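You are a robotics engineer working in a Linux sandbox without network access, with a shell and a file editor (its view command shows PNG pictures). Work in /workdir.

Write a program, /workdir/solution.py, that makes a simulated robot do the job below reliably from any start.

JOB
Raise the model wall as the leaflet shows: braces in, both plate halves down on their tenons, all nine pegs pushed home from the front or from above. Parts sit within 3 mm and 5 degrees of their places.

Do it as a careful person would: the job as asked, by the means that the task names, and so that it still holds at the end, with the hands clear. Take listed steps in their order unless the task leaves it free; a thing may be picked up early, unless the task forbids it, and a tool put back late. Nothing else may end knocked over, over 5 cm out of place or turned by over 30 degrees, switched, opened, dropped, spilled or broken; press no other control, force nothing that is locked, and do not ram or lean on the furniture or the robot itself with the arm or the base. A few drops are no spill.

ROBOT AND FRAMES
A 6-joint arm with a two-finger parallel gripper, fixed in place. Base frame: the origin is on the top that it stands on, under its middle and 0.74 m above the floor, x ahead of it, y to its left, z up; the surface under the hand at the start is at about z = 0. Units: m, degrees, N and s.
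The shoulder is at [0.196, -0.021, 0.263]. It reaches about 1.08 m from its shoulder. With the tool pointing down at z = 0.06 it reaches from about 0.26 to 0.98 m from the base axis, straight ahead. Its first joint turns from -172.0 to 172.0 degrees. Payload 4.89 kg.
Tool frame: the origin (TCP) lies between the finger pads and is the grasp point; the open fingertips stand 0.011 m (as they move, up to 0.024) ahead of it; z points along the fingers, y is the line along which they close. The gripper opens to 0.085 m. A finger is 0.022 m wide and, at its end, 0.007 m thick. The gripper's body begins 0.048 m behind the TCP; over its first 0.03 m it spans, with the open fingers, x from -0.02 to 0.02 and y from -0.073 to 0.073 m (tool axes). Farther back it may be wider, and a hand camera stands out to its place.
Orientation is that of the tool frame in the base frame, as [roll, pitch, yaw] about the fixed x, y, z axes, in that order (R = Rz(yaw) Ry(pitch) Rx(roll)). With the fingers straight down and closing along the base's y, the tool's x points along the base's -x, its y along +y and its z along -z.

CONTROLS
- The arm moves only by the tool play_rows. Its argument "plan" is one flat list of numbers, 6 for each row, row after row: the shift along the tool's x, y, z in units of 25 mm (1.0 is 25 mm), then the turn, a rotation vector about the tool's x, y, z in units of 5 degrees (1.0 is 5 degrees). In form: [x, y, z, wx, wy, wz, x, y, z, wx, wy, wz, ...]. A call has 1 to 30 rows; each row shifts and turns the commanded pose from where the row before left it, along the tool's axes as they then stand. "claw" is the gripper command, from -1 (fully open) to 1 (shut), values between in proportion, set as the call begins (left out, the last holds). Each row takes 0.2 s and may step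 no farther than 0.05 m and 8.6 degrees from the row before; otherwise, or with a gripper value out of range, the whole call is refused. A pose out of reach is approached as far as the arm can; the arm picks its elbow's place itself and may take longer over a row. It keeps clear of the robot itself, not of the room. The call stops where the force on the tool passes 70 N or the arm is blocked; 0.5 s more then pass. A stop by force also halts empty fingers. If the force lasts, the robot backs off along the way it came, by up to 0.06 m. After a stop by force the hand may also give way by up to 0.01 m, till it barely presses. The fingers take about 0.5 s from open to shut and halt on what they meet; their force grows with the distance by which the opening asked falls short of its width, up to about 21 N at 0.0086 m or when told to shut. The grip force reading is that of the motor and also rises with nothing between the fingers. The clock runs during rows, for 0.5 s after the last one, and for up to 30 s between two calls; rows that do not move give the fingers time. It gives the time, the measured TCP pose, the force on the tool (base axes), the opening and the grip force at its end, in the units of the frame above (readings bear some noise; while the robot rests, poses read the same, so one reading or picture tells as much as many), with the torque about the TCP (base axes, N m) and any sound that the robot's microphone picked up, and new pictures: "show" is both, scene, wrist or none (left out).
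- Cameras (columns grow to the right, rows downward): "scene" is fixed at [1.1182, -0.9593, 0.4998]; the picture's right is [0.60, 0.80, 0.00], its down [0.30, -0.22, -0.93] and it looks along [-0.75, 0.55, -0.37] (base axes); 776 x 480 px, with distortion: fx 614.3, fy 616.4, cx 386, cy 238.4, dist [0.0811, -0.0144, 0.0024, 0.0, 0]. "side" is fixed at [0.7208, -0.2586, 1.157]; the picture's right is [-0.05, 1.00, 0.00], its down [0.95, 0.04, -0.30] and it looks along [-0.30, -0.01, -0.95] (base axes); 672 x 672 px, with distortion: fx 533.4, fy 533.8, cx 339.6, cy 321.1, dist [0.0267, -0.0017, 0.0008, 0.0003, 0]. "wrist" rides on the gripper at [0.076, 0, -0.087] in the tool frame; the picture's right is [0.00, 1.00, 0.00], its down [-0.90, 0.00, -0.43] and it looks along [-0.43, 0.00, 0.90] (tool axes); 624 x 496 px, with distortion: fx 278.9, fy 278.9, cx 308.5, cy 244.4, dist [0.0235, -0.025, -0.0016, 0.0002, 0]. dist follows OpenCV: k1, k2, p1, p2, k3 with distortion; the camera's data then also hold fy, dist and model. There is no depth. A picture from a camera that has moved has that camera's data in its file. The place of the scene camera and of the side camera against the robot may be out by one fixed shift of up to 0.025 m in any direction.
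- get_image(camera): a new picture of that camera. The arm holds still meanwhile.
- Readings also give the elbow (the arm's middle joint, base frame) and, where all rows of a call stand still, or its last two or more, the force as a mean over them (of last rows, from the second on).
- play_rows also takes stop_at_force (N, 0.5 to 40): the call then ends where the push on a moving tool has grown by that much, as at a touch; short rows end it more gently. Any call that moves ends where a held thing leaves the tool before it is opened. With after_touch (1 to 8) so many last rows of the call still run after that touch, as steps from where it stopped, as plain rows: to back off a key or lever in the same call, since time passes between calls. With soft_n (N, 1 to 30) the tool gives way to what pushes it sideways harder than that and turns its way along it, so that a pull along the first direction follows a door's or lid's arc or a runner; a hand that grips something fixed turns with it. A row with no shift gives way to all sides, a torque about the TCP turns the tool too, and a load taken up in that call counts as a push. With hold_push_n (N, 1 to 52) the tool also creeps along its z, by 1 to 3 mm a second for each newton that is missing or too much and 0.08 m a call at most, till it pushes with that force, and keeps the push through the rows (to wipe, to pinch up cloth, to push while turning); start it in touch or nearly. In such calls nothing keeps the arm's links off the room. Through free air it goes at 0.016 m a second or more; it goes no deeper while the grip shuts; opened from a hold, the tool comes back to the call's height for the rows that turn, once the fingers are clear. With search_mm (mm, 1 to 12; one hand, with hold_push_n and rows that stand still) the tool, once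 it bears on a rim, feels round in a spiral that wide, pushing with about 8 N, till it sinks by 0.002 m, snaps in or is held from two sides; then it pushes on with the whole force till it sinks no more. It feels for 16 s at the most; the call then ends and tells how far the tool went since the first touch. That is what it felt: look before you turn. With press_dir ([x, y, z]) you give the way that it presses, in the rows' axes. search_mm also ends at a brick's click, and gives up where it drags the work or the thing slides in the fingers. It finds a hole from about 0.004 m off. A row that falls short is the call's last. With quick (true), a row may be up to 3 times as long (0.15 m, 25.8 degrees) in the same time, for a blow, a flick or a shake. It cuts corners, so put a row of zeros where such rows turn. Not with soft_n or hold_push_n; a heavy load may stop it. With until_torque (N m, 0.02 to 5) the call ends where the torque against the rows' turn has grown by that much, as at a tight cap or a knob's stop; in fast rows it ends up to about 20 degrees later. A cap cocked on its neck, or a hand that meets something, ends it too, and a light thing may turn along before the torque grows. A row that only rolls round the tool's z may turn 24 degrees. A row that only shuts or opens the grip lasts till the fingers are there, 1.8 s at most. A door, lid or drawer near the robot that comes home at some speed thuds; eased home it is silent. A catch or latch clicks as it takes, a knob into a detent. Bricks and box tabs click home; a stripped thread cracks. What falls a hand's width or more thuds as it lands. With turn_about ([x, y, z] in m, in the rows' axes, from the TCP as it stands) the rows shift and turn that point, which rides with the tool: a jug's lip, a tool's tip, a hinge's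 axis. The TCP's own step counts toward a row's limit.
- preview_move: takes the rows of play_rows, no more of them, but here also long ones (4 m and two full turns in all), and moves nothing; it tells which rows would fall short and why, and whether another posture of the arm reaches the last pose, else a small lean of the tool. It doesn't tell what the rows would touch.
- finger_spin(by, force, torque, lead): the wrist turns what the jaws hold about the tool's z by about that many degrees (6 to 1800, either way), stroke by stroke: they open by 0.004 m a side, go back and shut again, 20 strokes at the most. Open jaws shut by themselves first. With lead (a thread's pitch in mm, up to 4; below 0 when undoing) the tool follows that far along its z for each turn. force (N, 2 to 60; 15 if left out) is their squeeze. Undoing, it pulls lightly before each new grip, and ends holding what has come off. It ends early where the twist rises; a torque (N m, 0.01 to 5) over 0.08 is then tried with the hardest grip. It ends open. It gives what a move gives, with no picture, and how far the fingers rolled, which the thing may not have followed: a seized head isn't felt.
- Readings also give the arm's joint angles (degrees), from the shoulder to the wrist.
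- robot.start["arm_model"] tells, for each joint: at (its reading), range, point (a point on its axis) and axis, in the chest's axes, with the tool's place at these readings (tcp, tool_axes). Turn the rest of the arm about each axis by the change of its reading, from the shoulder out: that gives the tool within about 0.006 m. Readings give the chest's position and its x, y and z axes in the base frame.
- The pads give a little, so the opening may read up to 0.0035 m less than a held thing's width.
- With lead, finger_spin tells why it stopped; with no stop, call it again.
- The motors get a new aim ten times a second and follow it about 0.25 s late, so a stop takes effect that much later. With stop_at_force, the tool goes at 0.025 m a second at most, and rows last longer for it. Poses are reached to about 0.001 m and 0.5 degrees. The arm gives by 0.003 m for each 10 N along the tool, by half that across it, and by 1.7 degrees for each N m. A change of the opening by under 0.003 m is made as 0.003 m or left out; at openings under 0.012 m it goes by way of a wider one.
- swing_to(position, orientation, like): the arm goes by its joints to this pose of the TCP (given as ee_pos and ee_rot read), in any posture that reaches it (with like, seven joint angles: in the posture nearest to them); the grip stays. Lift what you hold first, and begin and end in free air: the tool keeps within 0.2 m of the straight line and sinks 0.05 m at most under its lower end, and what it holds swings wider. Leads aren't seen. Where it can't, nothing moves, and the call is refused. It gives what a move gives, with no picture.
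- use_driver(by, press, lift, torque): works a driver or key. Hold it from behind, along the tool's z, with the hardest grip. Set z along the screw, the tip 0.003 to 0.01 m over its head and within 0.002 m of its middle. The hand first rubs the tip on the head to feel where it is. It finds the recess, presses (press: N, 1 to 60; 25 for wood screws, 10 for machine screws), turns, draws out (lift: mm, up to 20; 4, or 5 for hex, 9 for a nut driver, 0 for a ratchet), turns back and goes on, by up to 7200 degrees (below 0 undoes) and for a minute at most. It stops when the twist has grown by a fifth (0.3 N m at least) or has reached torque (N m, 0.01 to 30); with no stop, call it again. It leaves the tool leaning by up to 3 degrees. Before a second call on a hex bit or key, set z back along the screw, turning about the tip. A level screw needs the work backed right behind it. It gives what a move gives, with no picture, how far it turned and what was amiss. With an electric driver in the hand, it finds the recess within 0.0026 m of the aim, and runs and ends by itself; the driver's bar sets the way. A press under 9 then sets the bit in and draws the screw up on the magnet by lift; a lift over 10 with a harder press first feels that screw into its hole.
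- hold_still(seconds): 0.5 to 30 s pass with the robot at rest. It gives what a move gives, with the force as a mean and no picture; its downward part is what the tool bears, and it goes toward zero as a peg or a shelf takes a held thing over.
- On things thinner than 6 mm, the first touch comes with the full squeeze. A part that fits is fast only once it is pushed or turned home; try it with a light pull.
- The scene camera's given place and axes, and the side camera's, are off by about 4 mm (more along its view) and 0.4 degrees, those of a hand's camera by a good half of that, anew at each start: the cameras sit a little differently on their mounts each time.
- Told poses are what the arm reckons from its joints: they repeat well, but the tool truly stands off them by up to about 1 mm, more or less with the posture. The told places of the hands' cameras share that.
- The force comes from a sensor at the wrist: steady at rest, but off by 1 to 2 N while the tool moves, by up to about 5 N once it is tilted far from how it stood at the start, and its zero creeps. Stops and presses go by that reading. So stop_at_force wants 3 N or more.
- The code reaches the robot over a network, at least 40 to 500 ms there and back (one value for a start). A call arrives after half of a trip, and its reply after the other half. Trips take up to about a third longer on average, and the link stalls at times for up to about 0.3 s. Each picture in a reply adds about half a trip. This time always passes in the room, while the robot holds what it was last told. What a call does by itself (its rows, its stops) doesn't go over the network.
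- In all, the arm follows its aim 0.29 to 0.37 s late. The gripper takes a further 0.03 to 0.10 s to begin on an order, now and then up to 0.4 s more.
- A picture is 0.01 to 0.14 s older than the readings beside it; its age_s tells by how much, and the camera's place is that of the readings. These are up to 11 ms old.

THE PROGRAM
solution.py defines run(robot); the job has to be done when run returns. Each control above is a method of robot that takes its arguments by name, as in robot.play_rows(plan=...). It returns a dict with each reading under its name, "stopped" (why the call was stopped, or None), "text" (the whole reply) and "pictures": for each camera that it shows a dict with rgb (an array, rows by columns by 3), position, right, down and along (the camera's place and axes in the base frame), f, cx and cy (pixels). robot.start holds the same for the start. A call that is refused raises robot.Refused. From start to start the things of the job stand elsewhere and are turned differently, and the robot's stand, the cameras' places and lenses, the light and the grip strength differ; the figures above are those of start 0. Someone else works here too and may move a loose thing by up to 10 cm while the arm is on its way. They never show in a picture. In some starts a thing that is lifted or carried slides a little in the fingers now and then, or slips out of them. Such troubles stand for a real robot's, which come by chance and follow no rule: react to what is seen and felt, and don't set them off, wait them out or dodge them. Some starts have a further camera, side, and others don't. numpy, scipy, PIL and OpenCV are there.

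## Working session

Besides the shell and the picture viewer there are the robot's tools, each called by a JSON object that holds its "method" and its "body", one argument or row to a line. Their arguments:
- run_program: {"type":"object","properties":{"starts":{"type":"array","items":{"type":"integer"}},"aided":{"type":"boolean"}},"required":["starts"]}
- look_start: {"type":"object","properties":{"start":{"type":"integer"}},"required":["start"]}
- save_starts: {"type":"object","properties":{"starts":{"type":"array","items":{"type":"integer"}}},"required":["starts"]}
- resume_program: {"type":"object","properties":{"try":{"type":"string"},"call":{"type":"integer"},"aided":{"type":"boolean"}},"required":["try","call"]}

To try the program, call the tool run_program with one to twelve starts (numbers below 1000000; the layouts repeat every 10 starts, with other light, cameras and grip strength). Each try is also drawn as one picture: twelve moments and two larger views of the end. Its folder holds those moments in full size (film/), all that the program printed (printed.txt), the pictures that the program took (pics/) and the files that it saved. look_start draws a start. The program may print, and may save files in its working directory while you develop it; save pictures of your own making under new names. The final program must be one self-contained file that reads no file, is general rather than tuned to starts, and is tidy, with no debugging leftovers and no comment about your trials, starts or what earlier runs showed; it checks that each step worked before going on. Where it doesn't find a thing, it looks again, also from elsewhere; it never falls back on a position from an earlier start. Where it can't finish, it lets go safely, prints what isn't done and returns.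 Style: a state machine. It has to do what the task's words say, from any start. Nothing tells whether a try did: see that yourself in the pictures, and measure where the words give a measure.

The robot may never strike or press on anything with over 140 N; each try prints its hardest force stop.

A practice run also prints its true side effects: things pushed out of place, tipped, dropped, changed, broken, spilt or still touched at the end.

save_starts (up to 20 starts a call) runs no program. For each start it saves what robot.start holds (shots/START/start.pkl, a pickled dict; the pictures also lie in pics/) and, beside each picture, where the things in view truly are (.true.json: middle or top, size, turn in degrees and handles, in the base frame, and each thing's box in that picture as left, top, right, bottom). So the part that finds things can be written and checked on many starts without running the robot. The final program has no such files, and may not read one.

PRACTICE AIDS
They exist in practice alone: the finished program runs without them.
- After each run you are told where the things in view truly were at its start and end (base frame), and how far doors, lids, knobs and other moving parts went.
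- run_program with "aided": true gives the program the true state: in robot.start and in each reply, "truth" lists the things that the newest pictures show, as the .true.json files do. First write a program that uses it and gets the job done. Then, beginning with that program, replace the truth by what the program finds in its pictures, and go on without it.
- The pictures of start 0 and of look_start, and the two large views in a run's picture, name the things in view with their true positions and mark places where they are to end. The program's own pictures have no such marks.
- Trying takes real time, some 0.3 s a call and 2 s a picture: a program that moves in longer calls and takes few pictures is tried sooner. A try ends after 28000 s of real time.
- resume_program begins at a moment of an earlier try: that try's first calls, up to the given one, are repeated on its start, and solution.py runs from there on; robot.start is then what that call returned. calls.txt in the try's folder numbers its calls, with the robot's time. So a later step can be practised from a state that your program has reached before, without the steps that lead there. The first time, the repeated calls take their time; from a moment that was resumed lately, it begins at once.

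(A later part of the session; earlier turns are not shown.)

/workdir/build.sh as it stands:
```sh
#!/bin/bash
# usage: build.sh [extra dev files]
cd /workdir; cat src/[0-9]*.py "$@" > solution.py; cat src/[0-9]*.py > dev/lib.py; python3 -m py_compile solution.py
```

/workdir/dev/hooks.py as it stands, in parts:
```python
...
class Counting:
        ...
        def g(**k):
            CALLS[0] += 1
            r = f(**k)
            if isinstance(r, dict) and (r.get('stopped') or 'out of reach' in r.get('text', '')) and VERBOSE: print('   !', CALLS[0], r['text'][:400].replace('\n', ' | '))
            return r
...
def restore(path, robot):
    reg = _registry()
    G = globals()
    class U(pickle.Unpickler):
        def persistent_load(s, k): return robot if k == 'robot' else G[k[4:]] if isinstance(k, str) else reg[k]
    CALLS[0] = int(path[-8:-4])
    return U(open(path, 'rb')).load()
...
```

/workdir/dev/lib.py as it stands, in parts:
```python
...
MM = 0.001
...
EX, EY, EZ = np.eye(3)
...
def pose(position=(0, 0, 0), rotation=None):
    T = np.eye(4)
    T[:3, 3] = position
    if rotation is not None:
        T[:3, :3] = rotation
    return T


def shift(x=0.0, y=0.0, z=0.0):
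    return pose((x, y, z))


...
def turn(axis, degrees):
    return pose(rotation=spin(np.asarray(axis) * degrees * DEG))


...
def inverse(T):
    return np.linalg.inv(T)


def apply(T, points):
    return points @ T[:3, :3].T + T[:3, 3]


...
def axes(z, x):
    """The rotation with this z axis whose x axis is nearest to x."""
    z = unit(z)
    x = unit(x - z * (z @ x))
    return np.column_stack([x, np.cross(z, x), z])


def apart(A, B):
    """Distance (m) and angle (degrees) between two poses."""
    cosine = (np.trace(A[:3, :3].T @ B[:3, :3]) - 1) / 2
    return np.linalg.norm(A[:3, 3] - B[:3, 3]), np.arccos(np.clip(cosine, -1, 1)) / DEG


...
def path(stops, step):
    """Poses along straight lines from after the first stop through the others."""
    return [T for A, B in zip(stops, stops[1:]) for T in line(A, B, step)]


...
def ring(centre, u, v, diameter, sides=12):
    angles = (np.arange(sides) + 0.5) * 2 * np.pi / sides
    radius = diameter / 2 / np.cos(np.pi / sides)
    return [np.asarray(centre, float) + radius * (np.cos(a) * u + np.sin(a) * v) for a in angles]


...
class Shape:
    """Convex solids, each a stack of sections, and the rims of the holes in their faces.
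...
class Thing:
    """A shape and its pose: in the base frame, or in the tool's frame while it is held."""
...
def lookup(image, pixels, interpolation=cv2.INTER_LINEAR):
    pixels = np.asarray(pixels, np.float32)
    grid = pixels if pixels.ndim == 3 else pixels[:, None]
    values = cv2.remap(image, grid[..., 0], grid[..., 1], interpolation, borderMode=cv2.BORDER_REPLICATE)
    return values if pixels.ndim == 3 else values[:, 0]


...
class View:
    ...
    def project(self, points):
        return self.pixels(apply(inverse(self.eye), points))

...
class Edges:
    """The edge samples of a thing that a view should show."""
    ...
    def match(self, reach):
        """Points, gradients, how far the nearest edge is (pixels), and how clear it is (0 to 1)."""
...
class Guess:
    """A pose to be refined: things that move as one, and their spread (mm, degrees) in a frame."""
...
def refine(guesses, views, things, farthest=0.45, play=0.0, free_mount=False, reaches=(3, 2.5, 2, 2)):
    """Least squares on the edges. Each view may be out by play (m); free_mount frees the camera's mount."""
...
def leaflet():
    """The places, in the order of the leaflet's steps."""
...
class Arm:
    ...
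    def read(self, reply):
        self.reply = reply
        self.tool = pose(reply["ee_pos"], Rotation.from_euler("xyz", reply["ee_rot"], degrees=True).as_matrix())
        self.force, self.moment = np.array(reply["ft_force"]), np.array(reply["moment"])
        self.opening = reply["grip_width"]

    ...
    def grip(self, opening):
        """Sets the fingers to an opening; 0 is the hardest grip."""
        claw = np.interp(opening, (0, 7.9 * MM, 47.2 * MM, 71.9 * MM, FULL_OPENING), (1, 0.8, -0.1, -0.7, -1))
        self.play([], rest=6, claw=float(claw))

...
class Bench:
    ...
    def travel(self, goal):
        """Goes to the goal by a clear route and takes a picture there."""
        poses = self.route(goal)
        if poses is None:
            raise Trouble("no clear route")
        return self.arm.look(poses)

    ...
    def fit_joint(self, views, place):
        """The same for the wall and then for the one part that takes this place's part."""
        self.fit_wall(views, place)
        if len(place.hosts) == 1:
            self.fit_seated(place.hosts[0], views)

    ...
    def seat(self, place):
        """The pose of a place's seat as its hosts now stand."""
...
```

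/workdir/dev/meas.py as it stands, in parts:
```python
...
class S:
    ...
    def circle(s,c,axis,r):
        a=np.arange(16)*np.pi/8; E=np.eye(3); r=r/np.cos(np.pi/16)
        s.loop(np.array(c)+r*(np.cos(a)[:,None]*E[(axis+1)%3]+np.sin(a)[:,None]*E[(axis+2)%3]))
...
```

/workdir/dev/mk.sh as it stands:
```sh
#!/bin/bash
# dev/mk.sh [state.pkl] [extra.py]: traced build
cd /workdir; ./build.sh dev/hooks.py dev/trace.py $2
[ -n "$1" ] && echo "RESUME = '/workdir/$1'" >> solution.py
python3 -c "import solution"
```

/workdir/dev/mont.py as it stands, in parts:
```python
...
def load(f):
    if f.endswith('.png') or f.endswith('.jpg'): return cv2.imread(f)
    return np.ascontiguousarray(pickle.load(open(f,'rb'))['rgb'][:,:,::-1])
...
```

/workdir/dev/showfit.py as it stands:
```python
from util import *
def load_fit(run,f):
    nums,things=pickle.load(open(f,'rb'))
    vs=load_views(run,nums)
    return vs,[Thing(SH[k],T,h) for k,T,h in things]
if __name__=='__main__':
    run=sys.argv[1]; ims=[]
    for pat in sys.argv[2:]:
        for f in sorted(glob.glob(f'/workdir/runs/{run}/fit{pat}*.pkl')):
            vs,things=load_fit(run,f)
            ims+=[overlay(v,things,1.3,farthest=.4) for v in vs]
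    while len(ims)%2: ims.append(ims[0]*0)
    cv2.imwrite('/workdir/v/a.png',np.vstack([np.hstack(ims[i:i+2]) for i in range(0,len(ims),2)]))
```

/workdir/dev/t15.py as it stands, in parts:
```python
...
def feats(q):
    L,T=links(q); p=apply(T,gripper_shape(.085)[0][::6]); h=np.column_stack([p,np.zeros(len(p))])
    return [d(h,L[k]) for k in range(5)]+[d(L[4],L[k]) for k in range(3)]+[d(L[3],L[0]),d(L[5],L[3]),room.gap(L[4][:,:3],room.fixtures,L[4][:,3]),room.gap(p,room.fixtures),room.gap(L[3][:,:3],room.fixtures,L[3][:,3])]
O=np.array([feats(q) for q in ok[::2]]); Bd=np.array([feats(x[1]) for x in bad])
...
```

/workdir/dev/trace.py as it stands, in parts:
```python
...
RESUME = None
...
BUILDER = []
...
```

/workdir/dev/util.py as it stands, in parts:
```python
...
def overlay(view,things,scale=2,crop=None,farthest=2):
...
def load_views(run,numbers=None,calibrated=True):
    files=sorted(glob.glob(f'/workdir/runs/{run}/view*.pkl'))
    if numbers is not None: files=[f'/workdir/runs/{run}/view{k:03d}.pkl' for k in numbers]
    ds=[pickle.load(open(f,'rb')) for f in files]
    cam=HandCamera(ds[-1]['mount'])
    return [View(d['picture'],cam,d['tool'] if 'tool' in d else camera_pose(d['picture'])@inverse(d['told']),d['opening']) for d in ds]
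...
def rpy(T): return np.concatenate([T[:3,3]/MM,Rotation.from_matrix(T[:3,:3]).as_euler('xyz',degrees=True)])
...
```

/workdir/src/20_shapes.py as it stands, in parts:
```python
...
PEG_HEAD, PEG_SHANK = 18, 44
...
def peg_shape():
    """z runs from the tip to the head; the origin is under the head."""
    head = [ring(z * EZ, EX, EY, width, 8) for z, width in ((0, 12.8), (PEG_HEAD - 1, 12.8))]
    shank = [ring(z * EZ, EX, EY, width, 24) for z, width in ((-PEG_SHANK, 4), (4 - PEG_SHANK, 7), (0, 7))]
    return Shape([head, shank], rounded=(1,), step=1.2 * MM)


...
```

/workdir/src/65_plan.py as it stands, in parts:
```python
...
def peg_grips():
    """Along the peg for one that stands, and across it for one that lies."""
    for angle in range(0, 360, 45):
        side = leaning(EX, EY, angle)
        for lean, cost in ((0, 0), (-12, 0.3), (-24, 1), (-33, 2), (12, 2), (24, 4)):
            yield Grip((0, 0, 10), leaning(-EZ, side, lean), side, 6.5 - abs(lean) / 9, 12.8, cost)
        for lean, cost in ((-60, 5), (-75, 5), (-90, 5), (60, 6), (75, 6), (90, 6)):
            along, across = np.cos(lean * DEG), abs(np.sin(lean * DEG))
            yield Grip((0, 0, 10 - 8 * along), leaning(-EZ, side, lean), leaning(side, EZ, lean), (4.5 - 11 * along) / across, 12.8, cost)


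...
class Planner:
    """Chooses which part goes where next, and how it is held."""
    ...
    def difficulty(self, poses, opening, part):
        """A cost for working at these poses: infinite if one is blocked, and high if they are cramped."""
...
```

```bash
cd /workdir && export OMP_NUM_THREADS=1 && sed -n '20,200p' runs/025_start24/printed.txt | grep -v "^lift\|^choose\|^release\|^grasp\|fit wall\|width" | cut -c1-230 | head -150; python3 dev/showfit.py 025_start24 062 060
```

```text
insert [the lower plate half] call 245 t 454
    feed 30.6 | 24.1:-1,0,2 24.2:1,3,10
    fit lower held v[6] [-0.   0.  -0.1 -0.1  0.3 -0. ] s0.81 n184 
    lacking 1.2
check [the lower plate half] call 263 t 475
    fit lower v[8] [ 0.3  0.9 -1.3 -0.1 -0.3  0.1] s0.94 n645 [ 0.1  1.4  0.5 -0.1 -0.3  0.2]
    lacking 0.5
sight_tenons [the upper plate half] call 265 t 480
    fit brace v[9, 10] [ 0.2 -0.2  0.   0.4  1.4  0.7] s0.75 n490 [ 0.9  0.2 -1.2  0.4  1.4  0.7]
    fit brace v[9, 10] [-0.6 -0.5  0.9  0.1 -1.3  0.5] s0.82 n506 [-1.2 -1.  -0.3  0.1 -1.3  0.5]
    fit post v[9, 10] [ 0.1  0.2  0.3  0.1 -0.   0.8] s0.84 n661 [0.1 0.2 0.3 0.1 0.  0.8]
approach [the upper plate half] call 269 t 486
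    fit upper v[11] [ 0.8  1.  -0.3 -0.   0.1 -0. ] s0.91 n336 
    fit upper held v[12] [ 0.   0.5  0.2  0.1  0.1 -0.4] s0.87 n126 
carry [the upper plate half] call 276 t 502
    fit upper held v[13] [ 0.  -0.1 -0.1 -0.  -0.6  0.2] s0.78 n125 
present [the upper plate half] call 278 t 509
    fit upper held v[14] [-0.  -0.  -0.1 -0.   0.1  0. ] s0.66 n125 
    fit upper held v[14] [ 0.6  0.7 -3.2  0.2 -1.6 -0.4] s0.69 n98 
    fit upper held v[14] [ 2.6  0.7 -3.   0.2 -1.5 -0.3] s0.63 n98 
insert [the upper plate half] call 279 t 514
    feed 34.1 | 7.5:0,0,2 10.5:0,0,0 23.8:-1,0,4 24.1:0,2,11
    fit upper held v[15] [-0.1 -0.5  3.7 -0.2 -0.2  0.5] s0.78 n124 
    lacking -0.1
check [the upper plate half] call 297 t 535
    fit upper v[17] [ 0.5  0.6  0.4  0.1 -0.  -0.4] s0.89 n626 [ 0.3  1.5  0.4  0.1  0.  -0.5]
    lacking 0.4
approach [peg 1] call 299 t 540
    fit block v[18] [ 0.2 -0.6  0.5 -0.1 -0.2  0. ] s0.87 n887 
    fit peg held v[19] [-0.7  0.3  0.9 -0.1 -1.2  0. ] s0.82 n123 
carry [peg 1] call 306 t 559
    fit peg held v[20] [ 0.2  0.  -0.3  0.1 -0.4 -0. ] s0.85 n122 
    fit upper v[20] [ 0.4 -0.5 -0.1 -0.5 -0.1 -0.1] s0.97 n186 [ 0.4 -0.3 -0.4 -0.5 -0.1 -0.1]
present [peg 1] call 309 t 568
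    fit peg held v[21] [ 0.9 -0.  -1.2  0.5  2.6  0.2] s0.84 n125 
    fit upper v[20, 21] [ 0.2 -0.6 -0.  -0.7 -0.1 -0. ] s0.98 n346 [ 0.2 -0.5 -0.2 -0.7 -0.1  0. ]
insert [peg 1] call 310 t 570
    feed 32.9 | 33.4:0,0,0
    fit peg held v[22] [-0.2  0.   0.1 -0.   0.9  0.1] s0.87 n64 
    lacking 13.5
check [peg 1] call 329 t 593
    fit upper v[23] [ 0.3 -1.8 -0.8  0.2 -0.5 -1. ] s0.96 n165 [ 0.3  0.9 -2.1  0.2 -0.5 -1. ]
    fit peg v[23] [-0.2 -0.3 -0.6 -2.  -0.5 -0.5] s0.84 n119 [-0.4  3.  10.4 -2.  -0.5 -0.5]
    lacking 12.8
press [peg 1] call 329 t 593
    feed 34.8 | 22.7:1,0,8 22.8:2,1,13 22.9:3,2,18 23.0:6,0,26 23.1:4,0,31 23.2:6,0,38 23.3:7,0,44 23.4:8,1,49
    lacking 12.8
check [peg 1] call 350 t 619
    fit upper v[25] [ 0.6  0.1 -0.2  0.3 -0.2 -0. ] s0.98 n172 [ 0.6  0.2 -0.7  0.3 -0.2  0. ]
    fit peg v[25] [ 0.  -0.  -1.2 -0.6 -0.3  0.6] s0.78 n86 [ 0.4  0.6 -2.  -0.6 -0.3  0.6]
    lacking -1.2
approach [peg 2] call 350 t 619
    fit block v[26] [-0.4 -0.  -0.3  0.  -0.1  0.1] s0.81 n1015 
    fit peg held v[27] [-0.1  0.3  0.1 -0.1 -1.4  0.1] s0.83 n122 
carry [peg 2] call 358 t 640
Setback in carry: the part slipped out of the fingers
recover [peg 2] call 360 t 644
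search [peg 2] call 360 t 644
    fit block v[28] [ 0.1  0.3 -0.4  0.2  0.2 -0.1] s0.88 n1138 
    fit block v[29] [ 0.4  0.2 -0.2  0.   0.1  0.1] s0.90 n609 
approach [peg 2] call 370 t 658
    fit block v[33] [-0.5 -0.5  0.4 -0.2 -0.3 -0. ] s0.82 n927 
    fit peg held v[34] [-0.1  0.3  0.  -0.1 -1.4 -0. ] s0.80 n120 
carry [peg 2] call 378 t 683
    fit peg held v[35] [-0.5  0.   2.3  0.2 -1.  -0.1] s0.88 n119 
    fit upper v[35] [-0.1 -0.1  0.2 -0.1 -0.  -0. ] s0.99 n171 [-0.1  0.   0.1 -0.1  0.   0. ]
present [peg 2] call 381 t 692
    fit peg held v[36] [ 0.4 -0.1 -0.7 -0.2  2.6  0.1] s0.93 n125 
    fit upper v[35, 36] [-0.  -0.2  0.  -0.3  0.   0. ] s1.00 n324 [ 0.  -0.3  0.  -0.3  0.   0. ]
insert [peg 2] call 382 t 694
    feed 33.1 | 33.1:0,0,1
    fit peg held v[37] [ 0.5 -0.  -0.7  0.2  0.   0.1] s0.89 n66 
    lacking 14.7
check [peg 2] call 405 t 721
    fit upper v[38] [ 0.6 -0.6  0.9  0.1 -0.  -0.6] s1.00 n167 [ 0.6  1.1  0.8  0.1  0.  -0.6]
    fit peg v[38] [ -0.2   0.  -12.9  -0.2   0.9  -0. ] s0.77 n102 [ 1.3  0.9  2.8 -0.2  0.9  0. ]
    lacking 1.9
press [peg 2] call 405 t 721
    feed 23.9 | 12.1:0,1,2 12.2:2,1,8 12.3:2,2,14 12.3:4,3,21 12.4:6,4,27 12.6:7,5,35 12.6:8,5,40 12.7:8,5,47 12.7:8,6,53
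    lacking 1.9
check [peg 2] call 422 t 742
    fit upper v[40] [-0.  -0.   0.2  0.  -0.2 -0. ] s0.99 n152 [ 0.   0.  -0.3  0.  -0.2  0. ]
    fit peg v[40] [-0.4  0.2  0.3 -0.2 -0.1  0.9] s0.80 n94 [-0.5  0.3  0.1 -0.2 -0.1  0.9]
    lacking 0.3
approach [peg 3] call 422 t 742
    fit block v[41] [ 0.5  0.1 -0.2 -0.1 -0.1 -0.1] s0.82 n804 
    fit peg held v[42] [ 0.2  0.2 -1.1 -0.  -1.6  0.2] s0.76 n120 
carry [peg 3] call 429 t 759
    fit peg held v[43] [-0.3  0.1  0.5 -0.1  0.3  0.2] s0.84 n123 
    fit lower v[43] [ 0.1  0.2 -0.   0.2 -0.  -0.1] s0.88 n442 [ 0.1  0.   0.   0.2  0.  -0.1]
present [peg 3] call 431 t 766
    fit peg held v[44] [-0.3  0.   0.3 -0.1  3.   0.1] s0.92 n124 
    fit lower v[43, 44] [ 0.1  0.2  0.   0.1 -0.1 -0.2] s0.88 n852 [ 0.1 -0.1  0.1  0.1 -0.1 -0.2]
insert [peg 3] call 432 t 768
    feed 33.2 | 33.7:0,0,0
    fit peg held v[45] [ 0.7 -0.1 -1.   0.7  0.   0.1] s0.91 n65 
    lacking 14.5
check [peg 3] call 457 t 798
    fit lower v[46] [ 0.1  0.2 -0.1  0.1 -0.  -0.1] s0.89 n437 [ 0.1  0.   0.   0.1  0.  -0.1]
    fit peg v[46] [-0.1 -1.6  0.1  0.6 -0.3  0.3] s0.72 n110 [  0.4 -15.7  -0.5   0.6  -0.3   0.3]
    lacking 16.1
press [peg 3] call 457 t 798
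    feed 38.1 | 29.9:0,-1,1 33.0:-1,-4,1 34.4:-1,-10,3 35.7:-1,-13,4 36.5:-1,-17,5 37.1:-1,-20,5 37.7:-1,-22,5
    lacking 16.1
check [peg 3] call 480 t 826
    fit lower v[48] [ 0.3  0.3 -0.1  0.1 -0.1 -0.3] s0.92 n423 [ 0.3 -0.2  0.1  0.1 -0.1 -0.3]
    fit peg v[48] [ 0.2 -1.3 -0.2 -0.3 -0.1 -0.2] s0.65 n102 [ 0.4 -0.5 -0.1 -0.3 -0.1 -0.2]
    lacking 1.3
approach [peg 4] call 480 t 826
    fit block v[49] [-0.4 -0.   0.2  0.2  0.2  0. ] s0.87 n705 
    fit peg held v[50] [-0.4  0.3  0.3 -0.3 -1.5  0. ] s0.83 n122 
carry [peg 4] call 488 t 846
    fit peg held v[51] [ 1.   0.  -1.1  0.2 -0.2  0.1] s0.78 n120 
    fit lower v[51] [ 0.   1.   0.1 -0.3 -0.   0. ] s0.89 n204 [ 0.   1.   0.2 -0.3  0.   0. ]
present [peg 4] call 491 t 857
    fit peg held v[52] [-0.5  0.   0.6  0.3  3.4  0. ] s0.87 n125 
    fit lower v[51, 52] [-0.4  1.8  0.5  0.3 -0.   0. ] s0.92 n394 [-0.4  1.8  0.5  0.3  0.   0. ]
insert [peg 4] call 492 t 859
    feed 32.9 | 16.8:2,0,0 24.1:0,0,0 29.2:1,-1,0 32.5:1,0,0
    fit peg held v[53] [-0.5 -0.   0.4  0.9  0.4  0.3] s0.83 n66 
    lacking 14.1
check [peg 4] call 510 t 881
    fit lower v[54] [-0.3  1.7  0.3  0.1 -0.  -0.1] s0.88 n221 [-0.3  1.5  0.4  0.1  0.  -0.1]
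    fit peg v[54] [ 0.1 -0.2 -0.4  0.2  1.1 -0. ] s0.77 n106 [ -0.2 -12.6  -0.2   0.2   1.1   0. ]
    lacking 14.3
press [peg 4] call 510 t 881
```

View /workdir/v/a.png

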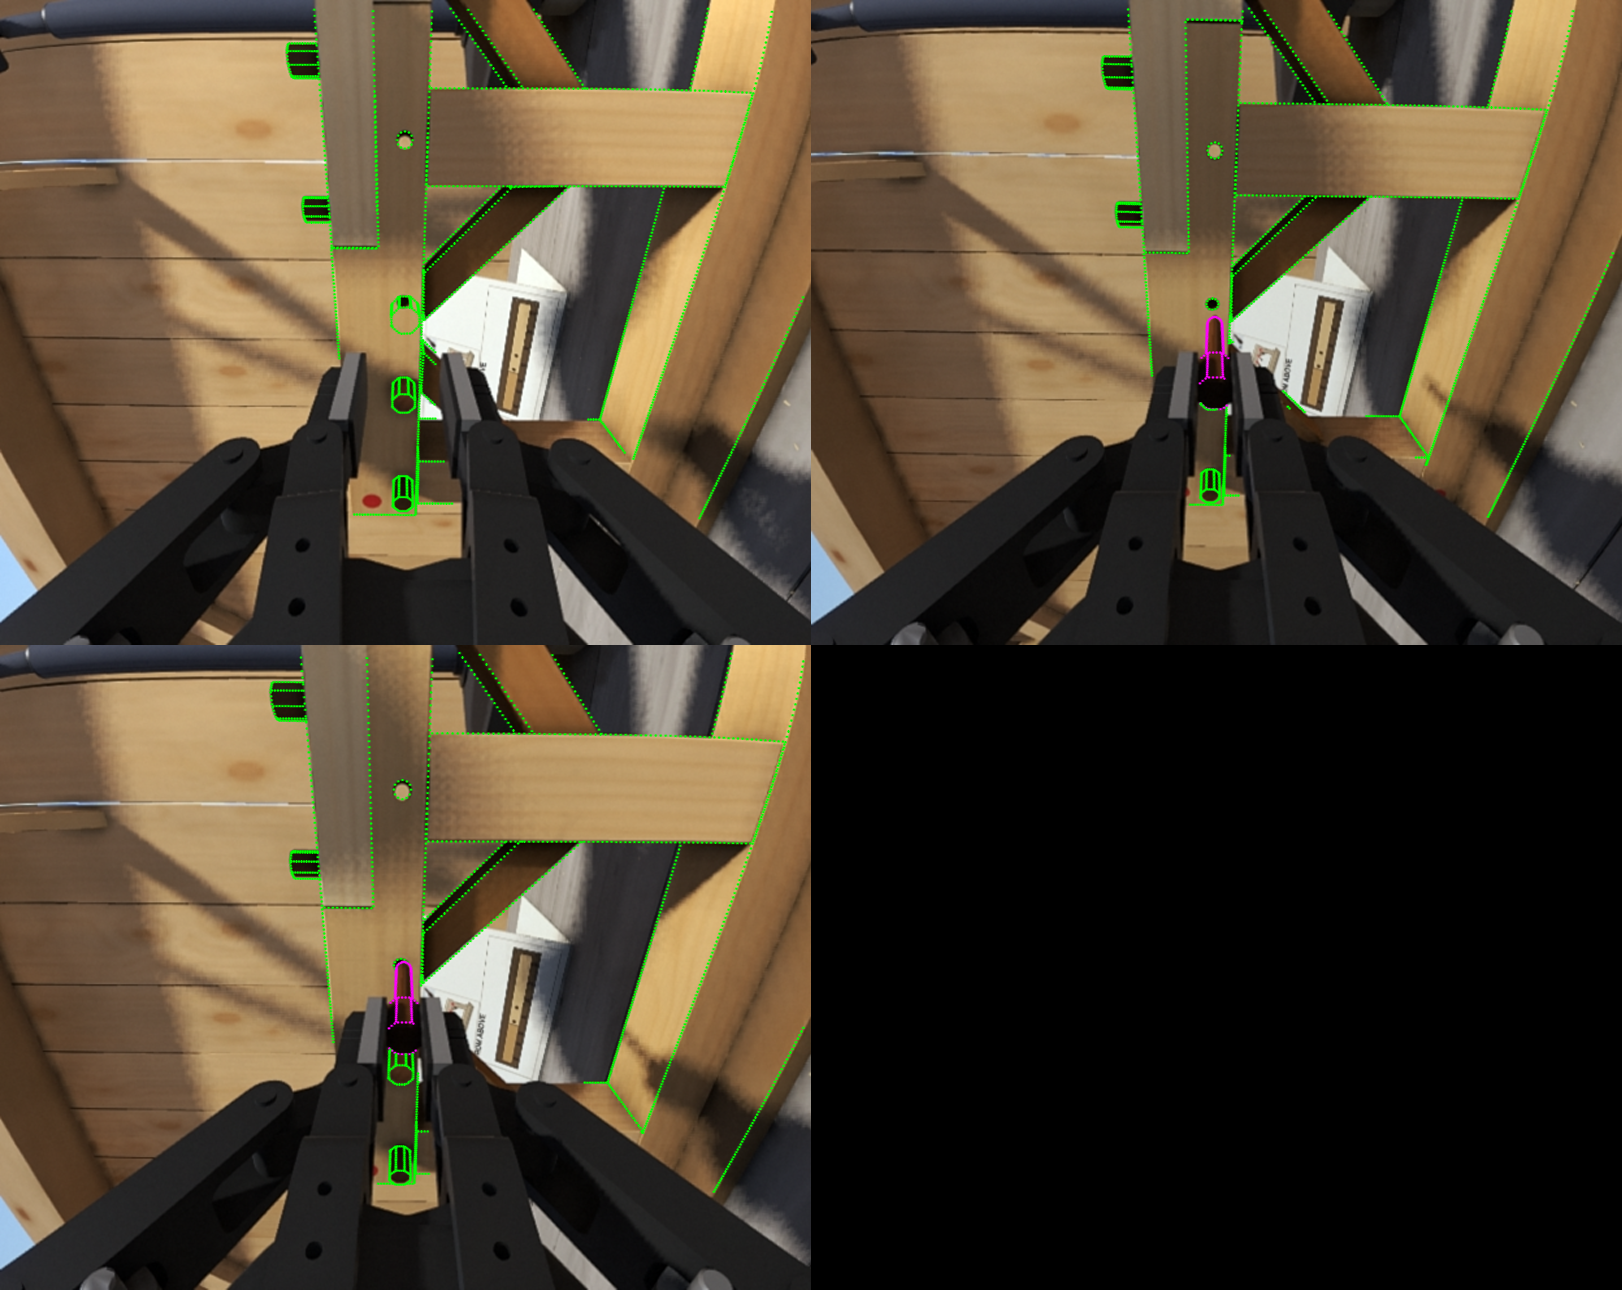

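```bash
cd /workdir && export OMP_NUM_THREADS=1 && cat > dev/zoom.py <<'E'
from showfit import *
# python3 dev/zoom.py RUN x0,y0,x1,y1 scale n n n ... ; top row raw, bottom row overlay
run=sys.argv[1]; crop=tuple(map(int,sys.argv[2].split(','))); sc=float(sys.argv[3]); cols=[]
for n in sys.argv[4:]:
    f=sorted(glob.glob(f'/workdir/runs/{run}/fit{int(n):03d}*.pkl'))
    if f: vs,things=load_fit(run,f[0]); v=vs[-1]
    else: v=load_views(run,[int(n)])[0]; things=[]
    v0=v.image; v.image=255*(v0/255)**.6
    cols.append(np.vstack([overlay(v,[],sc,crop),overlay(v,things,sc,crop,farthest=.4)]))
cv2.imwrite('/workdir/v/a.png',np.hstack(cols))
E
python3 dev/zoom.py 025_start24 275,215,345,330 4.5 59 60 61 62 58 53
```

```text
(no output)
```

View /workdir/v/a.png

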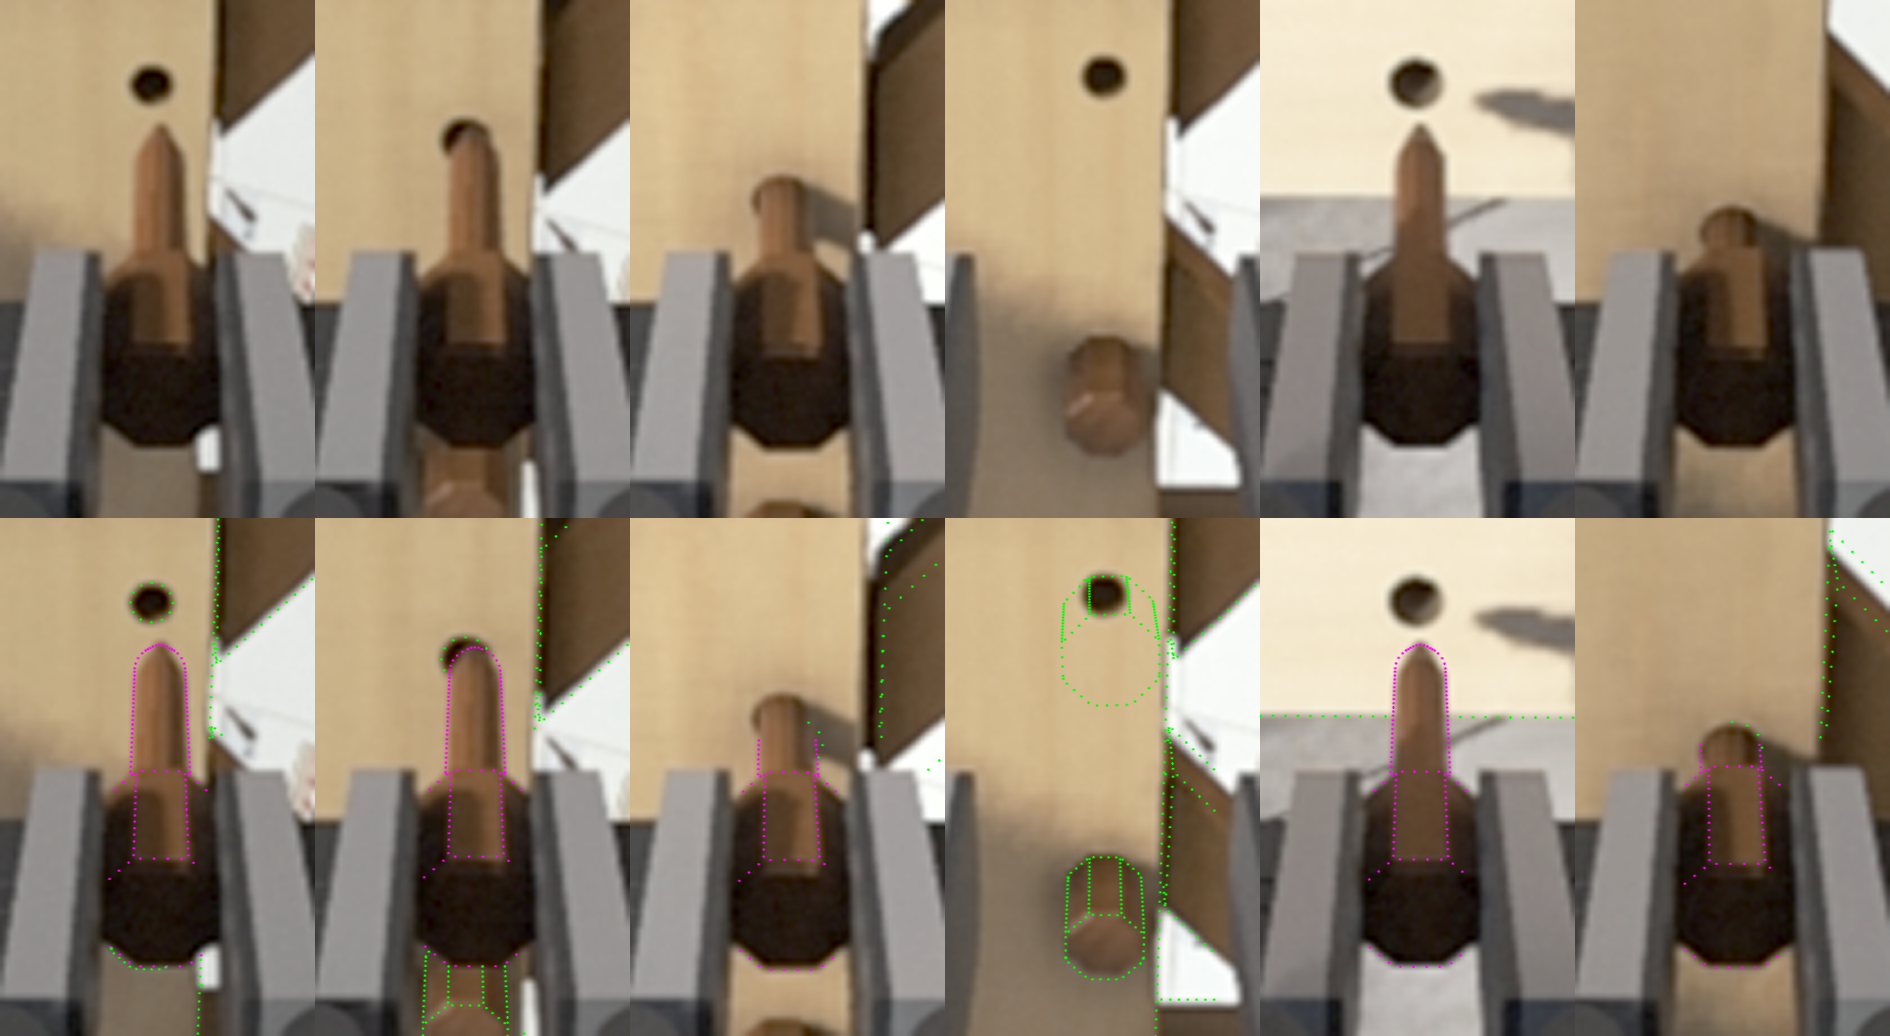

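```bash
cd /workdir && export OMP_NUM_THREADS=1 && python3 -c "
import json;d=json.load(open('shots/0/pics/000_side.true.json' if __import__('os').path.exists('shots/0/pics/000_side.true.json') else __import__('glob').glob('shots/0/**/*.true.json',recursive=True)[0]))
print([t for t in d if 'peg' in t['name']][:1] if isinstance(d,list) else d.keys())"
cat > dev/t20.py <<'E'
from showfit import *
from scipy.optimize import minimize
run='025_start24'
def shape(d,taper,tipd,H,ch,W=12.8,L=44,sides=24):
    head=[ring(z*EZ,EX,EY,w,8) for z,w in ((0,W),(H-ch,W),(H,W-2*ch))]
    shank=[ring(z*EZ,EX,EY,w,sides) for z,w in ((-L,tipd),(taper-L,d),(0,d))]
    return Shape([head,shank],rounded=(1,),step=1.0*MM)
data=[]
for n in (19,20,27,34,35,42,43,50,51,58,59):
    vs,things=load_fit(run,glob.glob(f'runs/{run}/fit{n:03d}*')[0]); h=[t for t in things if t.held][0]
    data.append((vs[-1],h.pose)); 
    print(n,rpy(h.pose),apply(h.pose,np.array([0,0,-.044]))*1e3)
def score(p,show=False):
    S=shape(*p); tot=[];xs=[]
    for v,T in data:
        t=Thing(S,T,True); g=Guess([t],shift(z=.015),(1.5,.5,1.5,.5,1.5,.5)); refine([g],[v],[t])
        e=Edges(t,v,[t],.35); _,_,miss,clear=e.match(2)
        tot.append((e.share*np.minimum(2*clear,1)*np.exp(-(miss/.5)**2)).sum()/e.share.sum()); xs.append(np.append(apply(t.pose,np.array([0,0,-.044]))*1e3,apply(t.pose,np.zeros(3))*1e3))
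    if show: print(np.array(xs).round(1))
    return np.mean(tot)
p=[6.4,10,1.5,18,1,12.8]
for it in range(2):
  for k,steps in enumerate([(-.4,-.2,0,.2,.4),(-3,-1.5,0,1.5,3),(-1,-.5,0,.5,1),(-1,-.5,0,.5,1),(-.5,0,.5),(-.3,0,.3)]):
    r=[]
    for s in steps:
        q=list(p); q[k]+=s; r.append(score(q) if q[k]>.05 else 0)
    print(k,np.round(np.array(steps)+p[k],2),np.round(r,3)); p[k]+=steps[int(np.argmax(r))]
print(p); score(p,True)
E
python3 dev/t20.py
```

```text
dict_keys(['time_s', 'things'])
19 [ -0.983   0.322  28.593 179.893  -1.218   0.042] [-1.918  0.404 72.583]
20 [ -0.846   0.315  28.332 179.956  -1.61    0.009] [-2.083  0.349 72.314]
27 [ -0.401   0.317  28.614 179.889  -1.397   0.102] [-1.474  0.4   72.601]
34 [  0.266   0.316  28.823 179.863  -1.402  -0.041] [-0.81   0.422 72.809]
35 [  -0.49     0.312   31.163 -179.98    -2.4     -0.097] [-2.332  0.3   75.125]
42 [  0.493   0.251  27.155 178.377   0.017  90.224] [-0.753  0.259 71.137]
43 [  0.28    0.336  27.682 178.705   0.112  90.374] [-0.716  0.415 71.67 ]
50 [ -0.089   0.344  28.115 179.661  -1.533   0.026] [-1.266  0.604 72.098]
51 [  0.842   0.336  27.011 179.832  -1.783   0.087] [-0.527  0.463 70.989]
58 [ -1.115   0.368  29.433 179.676  -1.272   0.008] [-2.091  0.616 73.422]
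59 [ -0.926   0.37   29.208 179.771  -1.4     0.044] [-2.002  0.546 73.195]
0 [6.  6.2 6.4 6.6 6.8] [0.657 0.738 0.776 0.769 0.714]
1 [ 7.   8.5 10.  11.5 13. ] [0.663 0.73  0.776 0.744 0.7  ]
2 [0.5 1.  1.5 2.  2.5] [0.682 0.743 0.776 0.783 0.781]
3 [17.  17.5 18.  18.5 19. ] [0.766 0.789 0.783 0.76  0.725]
4 [0.5 1.  1.5] [0.83  0.789 0.655]
5 [12.5 12.8 13.1] [0.834 0.83  0.812]
0 [6.  6.2 6.4 6.6 6.8] [0.726 0.795 0.834 0.818 0.76 ]
1 [ 7.   8.5 10.  11.5 13. ] [0.732 0.806 0.834 0.805 0.759]
2 [1.  1.5 2.  2.5 3. ] [0.784 0.823 0.834 0.831 0.815]
3 [16.5 17.  17.5 18.  18.5] [0.82  0.837 0.834 0.817 0.786]
4 [0.  0.5 1. ] [0.    0.837 0.755]
5 [12.2 12.5 12.8] [0.808 0.837 0.839]
[6.4, 10, 2.0, 17.0, 0.5, 12.8]
[[ 0.4  0.3 70.6  0.5  0.3 26.6]
 [ 0.6  0.3 70.   0.9  0.3 26. ]
 [ 0.9  0.3 70.5  1.1  0.3 26.5]
 [ 1.4  0.3 70.8  1.7  0.3 26.8]
 [ 1.3  0.2 72.7  1.5  0.3 28.7]
 [ 1.4  0.4 69.4  1.7  0.3 25.4]
 [ 1.3  0.4 69.8  1.6  0.3 25.8]
 [ 1.   0.7 70.2  1.3  0.3 26.2]
 [ 1.7  0.5 68.8  2.3  0.3 24.8]
 [ 0.3  0.6 71.4  0.3  0.4 27.4]
 [ 0.6  0.6 70.7  0.9  0.4 26.7]]
```

```bash
cd /workdir && export OMP_NUM_THREADS=1 && python3 -c "
import json,glob;d=json.load(open(glob.glob('shots/0/**/*.true.json',recursive=True)[0]))
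print([t for t in d['things'] if 'peg' in t['name']][:1])"
python3 - <<'E'
s=open('dev/t20.py').read()
s=s.replace("(19,20,27,34,35,42,43,50,51,58,59)","(19,27,34,42,50,58,20,43,51,59)").replace("    print(n,rpy","    0 and print(n,rpy")
s=s.replace("data.append((vs[-1],h.pose))","data.append((vs[-1],pose((0,.0003,.0282),turn(EX,180)[:3,:3])))")
s=s.replace("(1.5,.5,1.5,.5,1.5,.5)","(.3,.3,.3,.3,.3,.5)").replace("refine([g],[v],[t])","refine([g],[v],[t]); pen=np.linalg.norm(g.x[:3]/MM)**2*.01").replace("/e.share.sum()); xs","/e.share.sum()-pen); xs")
s=s.replace("p=[6.4,10,1.5,18,1,12.8]","p=[6.5,10,2.2,17.5,.6,13,44]").replace("(-.5,0,.5),(-.3,0,.3)]","(-.3,0,.3),(-.2,0,.2),(-1,-.5,0,.5,1)]").replace("(-.4,-.2,0,.2,.4),(-3,-1.5,0,1.5,3),(-1,-.5,0,.5,1),(-1,-.5,0,.5,1)","(-.15,0,.15),(-.7,0,.7),(-.4,0,.4),(-.4,0,.4)").replace("range(2)","range(3)")
open('dev/t20.py','w').write(s)
E
python3 dev/t20.py | tail -25
```

```text
[{'name': 'headed peg', 'centre': [0.282, 0.13, 0.037], 'size': [0.013, 0.013, 0.062], 'yaw': 94.0, 'tilt': 0, 'foot_top_z': [0.006, 0.068]}]
0 [6.5  6.65 6.8 ] [0.832 0.834 0.805]
1 [ 9.3 10.  10.7] [0.829 0.834 0.823]
2 [1.8 2.2 2.6] [0.826 0.834 0.833]
3 [17.1 17.5 17.9] [0.823 0.834 0.798]
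4 [0.3 0.6 0.9] [0.809 0.834 0.779]
5 [12.8 13.  13.2] [0.815 0.834 0.805]
6 [42.5 43.  43.5 44.  44.5] [0.817 0.829 0.834 0.834 0.833]
0 [6.5  6.65 6.8 ] [0.832 0.834 0.805]
1 [ 9.3 10.  10.7] [0.829 0.834 0.823]
2 [1.8 2.2 2.6] [0.826 0.834 0.833]
3 [17.1 17.5 17.9] [0.823 0.834 0.798]
4 [0.3 0.6 0.9] [0.809 0.834 0.779]
5 [12.8 13.  13.2] [0.815 0.834 0.805]
6 [42.5 43.  43.5 44.  44.5] [0.817 0.829 0.834 0.834 0.833]
[6.65, 10, 2.2, 17.5, 0.6, 13, 43.5]
[[-0.3  0.3 72.1 -0.4  0.3 28.1]
 [ 0.1  0.3 72.3  0.   0.3 28.3]
 [ 0.6  0.3 72.7  0.5  0.3 28.7]
 [ 0.3  0.4 72.   0.1  0.3 28. ]
 [ 0.1  0.7 72.3  0.   0.4 28.3]
 [-0.2  0.6 72.5 -0.2  0.4 28.5]
 [-0.3  0.3 72.  -0.3  0.3 28. ]
 [ 0.2  0.4 72.2  0.1  0.4 28.2]
 [ 0.3  0.5 72.1  0.2  0.3 28.1]
 [-0.1  0.6 72.4 -0.1  0.4 28.4]]
```

```bash
cd /workdir && export OMP_NUM_THREADS=1 && python3 - <<'E'
s=open('src/20_shapes.py').read()
s=s.replace('''((0, 12.8), (PEG_HEAD - 1, 12.8))]''','''((0, 13), (PEG_HEAD - 1.1, 13), (PEG_HEAD - 0.5, 11.8))]''')
s=s.replace('''((-PEG_SHANK, 4), (4 - PEG_SHANK, 7), (0, 7))]''','''((-PEG_SHANK, 2.2), (10 - PEG_SHANK, 6.6), (0, 6.6))]''').replace("step=1.2 * MM)","step=1 * MM)")
open('src/20_shapes.py','w').write(s)
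s=open('src/65_plan.py').read()
s=s.replace(", 12.8, cost)",", 13, cost)")
open('src/65_plan.py','w').write(s)
E
cat > dev/ex9.py <<'E'
def run(robot):
    robot = Counting(robot); b = restore(RESUME, robot); BUILDER[:] = [b]; bench = b.bench
    b.arm.grip(0.06)
    for p in b.places[-7:]:
        eye = bench.wall @ pose(p.seat[:3, 3] - 0.145 * EY, axes(EY, EZ))
        best = None
        for roll in range(0, 360, 30):
          for lean in (0, 10, 20):
            tool = eye @ turn(EZ, roll) @ turn(EX, -lean) @ inverse(b.arm.camera.mount)
            c = Planner(b.room, bench.wall).difficulty([tool], 0.06, None) + lean / 30 + apart(tool, b.arm.tool)[1] / 200
            if best is None or c < best[0]: best = c, tool
        v = bench.travel(best[1]); bench.fit_joint([v], p); print(p.name, v.number)
E
dev/mk.sh runs/025_start24/state0299.pkl dev/ex9.py
```

```text
(no output)
```

{"method": "resume_program", "body": {
  "try": "runs/025_start24",
  "call": 299
}}

```text
start 24: the program crashed; ended at 544 s after 17 calls; force stops 0; side effects: none; picture: runs/026_start24/film.png
truly, at the start (base frame, m): model post middle [0.678, 0.052, 0.02], turned 139.0 degrees; model post middle [0.598, 0.002, 0.02], turned 138.0 degrees; model post middle [0.527, 0.225, 0.02], turned 155.0 degrees; knee brace middle [0.458, 0.126, 0.009], turned 133.0 degrees; knee brace middle [0.332, 0.291, 0.009], turned 152.0 degrees; knee brace middle [0.362, 0.365, 0.009], turned 129.0 degrees; knee brace middle [0.218, 0.462, 0.009], turned 98.0 degrees; lower plate half middle [0.687, -0.157, 0.024], turned 43.0 degrees; upper plate half middle [0.736, -0.27, 0.024], turned -150.0 degrees; headed peg middle [0.156, 0.322, 0.037], turned 107.0 degrees; headed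 peg middle [0.118, 0.31, 0.037], turned 107.0 degrees; headed peg middle [0.08, 0.298, 0.037], turned 107.0 degrees; headed peg middle [0.144, 0.36, 0.037], turned 107.0 degrees; headed peg middle [0.106, 0.348, 0.037], turned 107.0 degrees; headed peg middle [0.068, 0.336, 0.037], turned 107.0 degrees; headed peg middle [0.132, 0.399, 0.037], turned 107.0 degrees
truly, at the end (base frame, m): model post middle [0.562, -0.109, 0.114], turned -45.0 degrees; model post middle [0.41, 0.042, 0.114], turned -45.0 degrees; model post middle [0.244, 0.209, 0.114], turned 135.0 degrees; knee brace middle [0.278, 0.175, 0.161], turned -46.0 degrees; knee brace middle [0.375, 0.076, 0.161], turned -44.0 degrees; knee brace middle [0.529, -0.075, 0.161], turned -45.0 degrees; knee brace middle [0.443, 0.009, 0.161], turned -45.0 degrees; lower plate half middle [0.48, -0.027, 0.212], turned 135.0 degrees; upper plate half middle [0.332, 0.119, 0.212], turned 134.0 degrees; headed peg middle [0.156, 0.322, 0.037], turned 107.0 degrees; headed peg middle [0.118, 0.31, 0.037], turned 107.0 degrees; headed peg middle [0.08, 0.298, 0.037], turned 107.0 degrees; headed peg middle [0.144, 0.36, 0.037], turned 107.0 degrees; headed peg middle [0.106, 0.348, 0.037], turned 107.0 degrees; headed peg middle [0.068, 0.336, 0.037], turned 107.0 degrees; headed peg middle [0.132, 0.399, 0.037], turned 107.0 degrees
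Traceback (most recent call last):
  File "solution.py", line 1759, in run
    v = bench.travel(best[1]); bench.fit_joint([v], p); print(p.name, v.number)
  File "solution.py", line 1212, in travel
    raise Trouble("no clear route")
<run_path>.Trouble: no clear route
```

```bash
cd /workdir && export OMP_NUM_THREADS=1 && grep "^peg" runs/026_start24/printed.txt; cat > dev/t21.py <<'E'
from showfit import *
run=sys.argv[1]; P=leaflet()[-7:]; cols=[]
for n,p in enumerate(P):
    f=glob.glob(f'runs/{run}/fit{n:03d}*')
    if not f: break
    vs,things=load_fit(run,f[0]); v=vs[0]; pl=[t for t in things if t.shape is p.hosts[0].shape][0]
    W=pl.pose@inverse(p.hosts[0].seat); m=p.seat[:3,3]
    g=np.linspace(-6,6,301)*MM; X,Z=np.meshgrid(g,-g)
    im=lookup(v.image,v.project(apply(W,np.stack([m[0]+X,X*0+m[1],m[2]+Z],-1))),cv2.INTER_CUBIC).clip(0,255)
    im=np.ascontiguousarray((255*(im/255)**.6)[:,:,::-1].astype(np.uint8)); cv2.circle(im,(150,150),89,(0,255,0),1)
    print(p.name,(apply(inverse(W),v.eye[:3,3])-m)*1e3); cols.append(im)
cv2.imwrite('v/a.png',np.hstack(cols))
E
python3 dev/t21.py 026_start24
```

```text
Traceback (most recent call last):
  File "/workdir/dev/t21.py", line 12, in <module>
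    cv2.imwrite('v/a.png',np.hstack(cols))
                          ~~~~~~~~~^^^^^^
ValueError: need at least one array to concatenate
```

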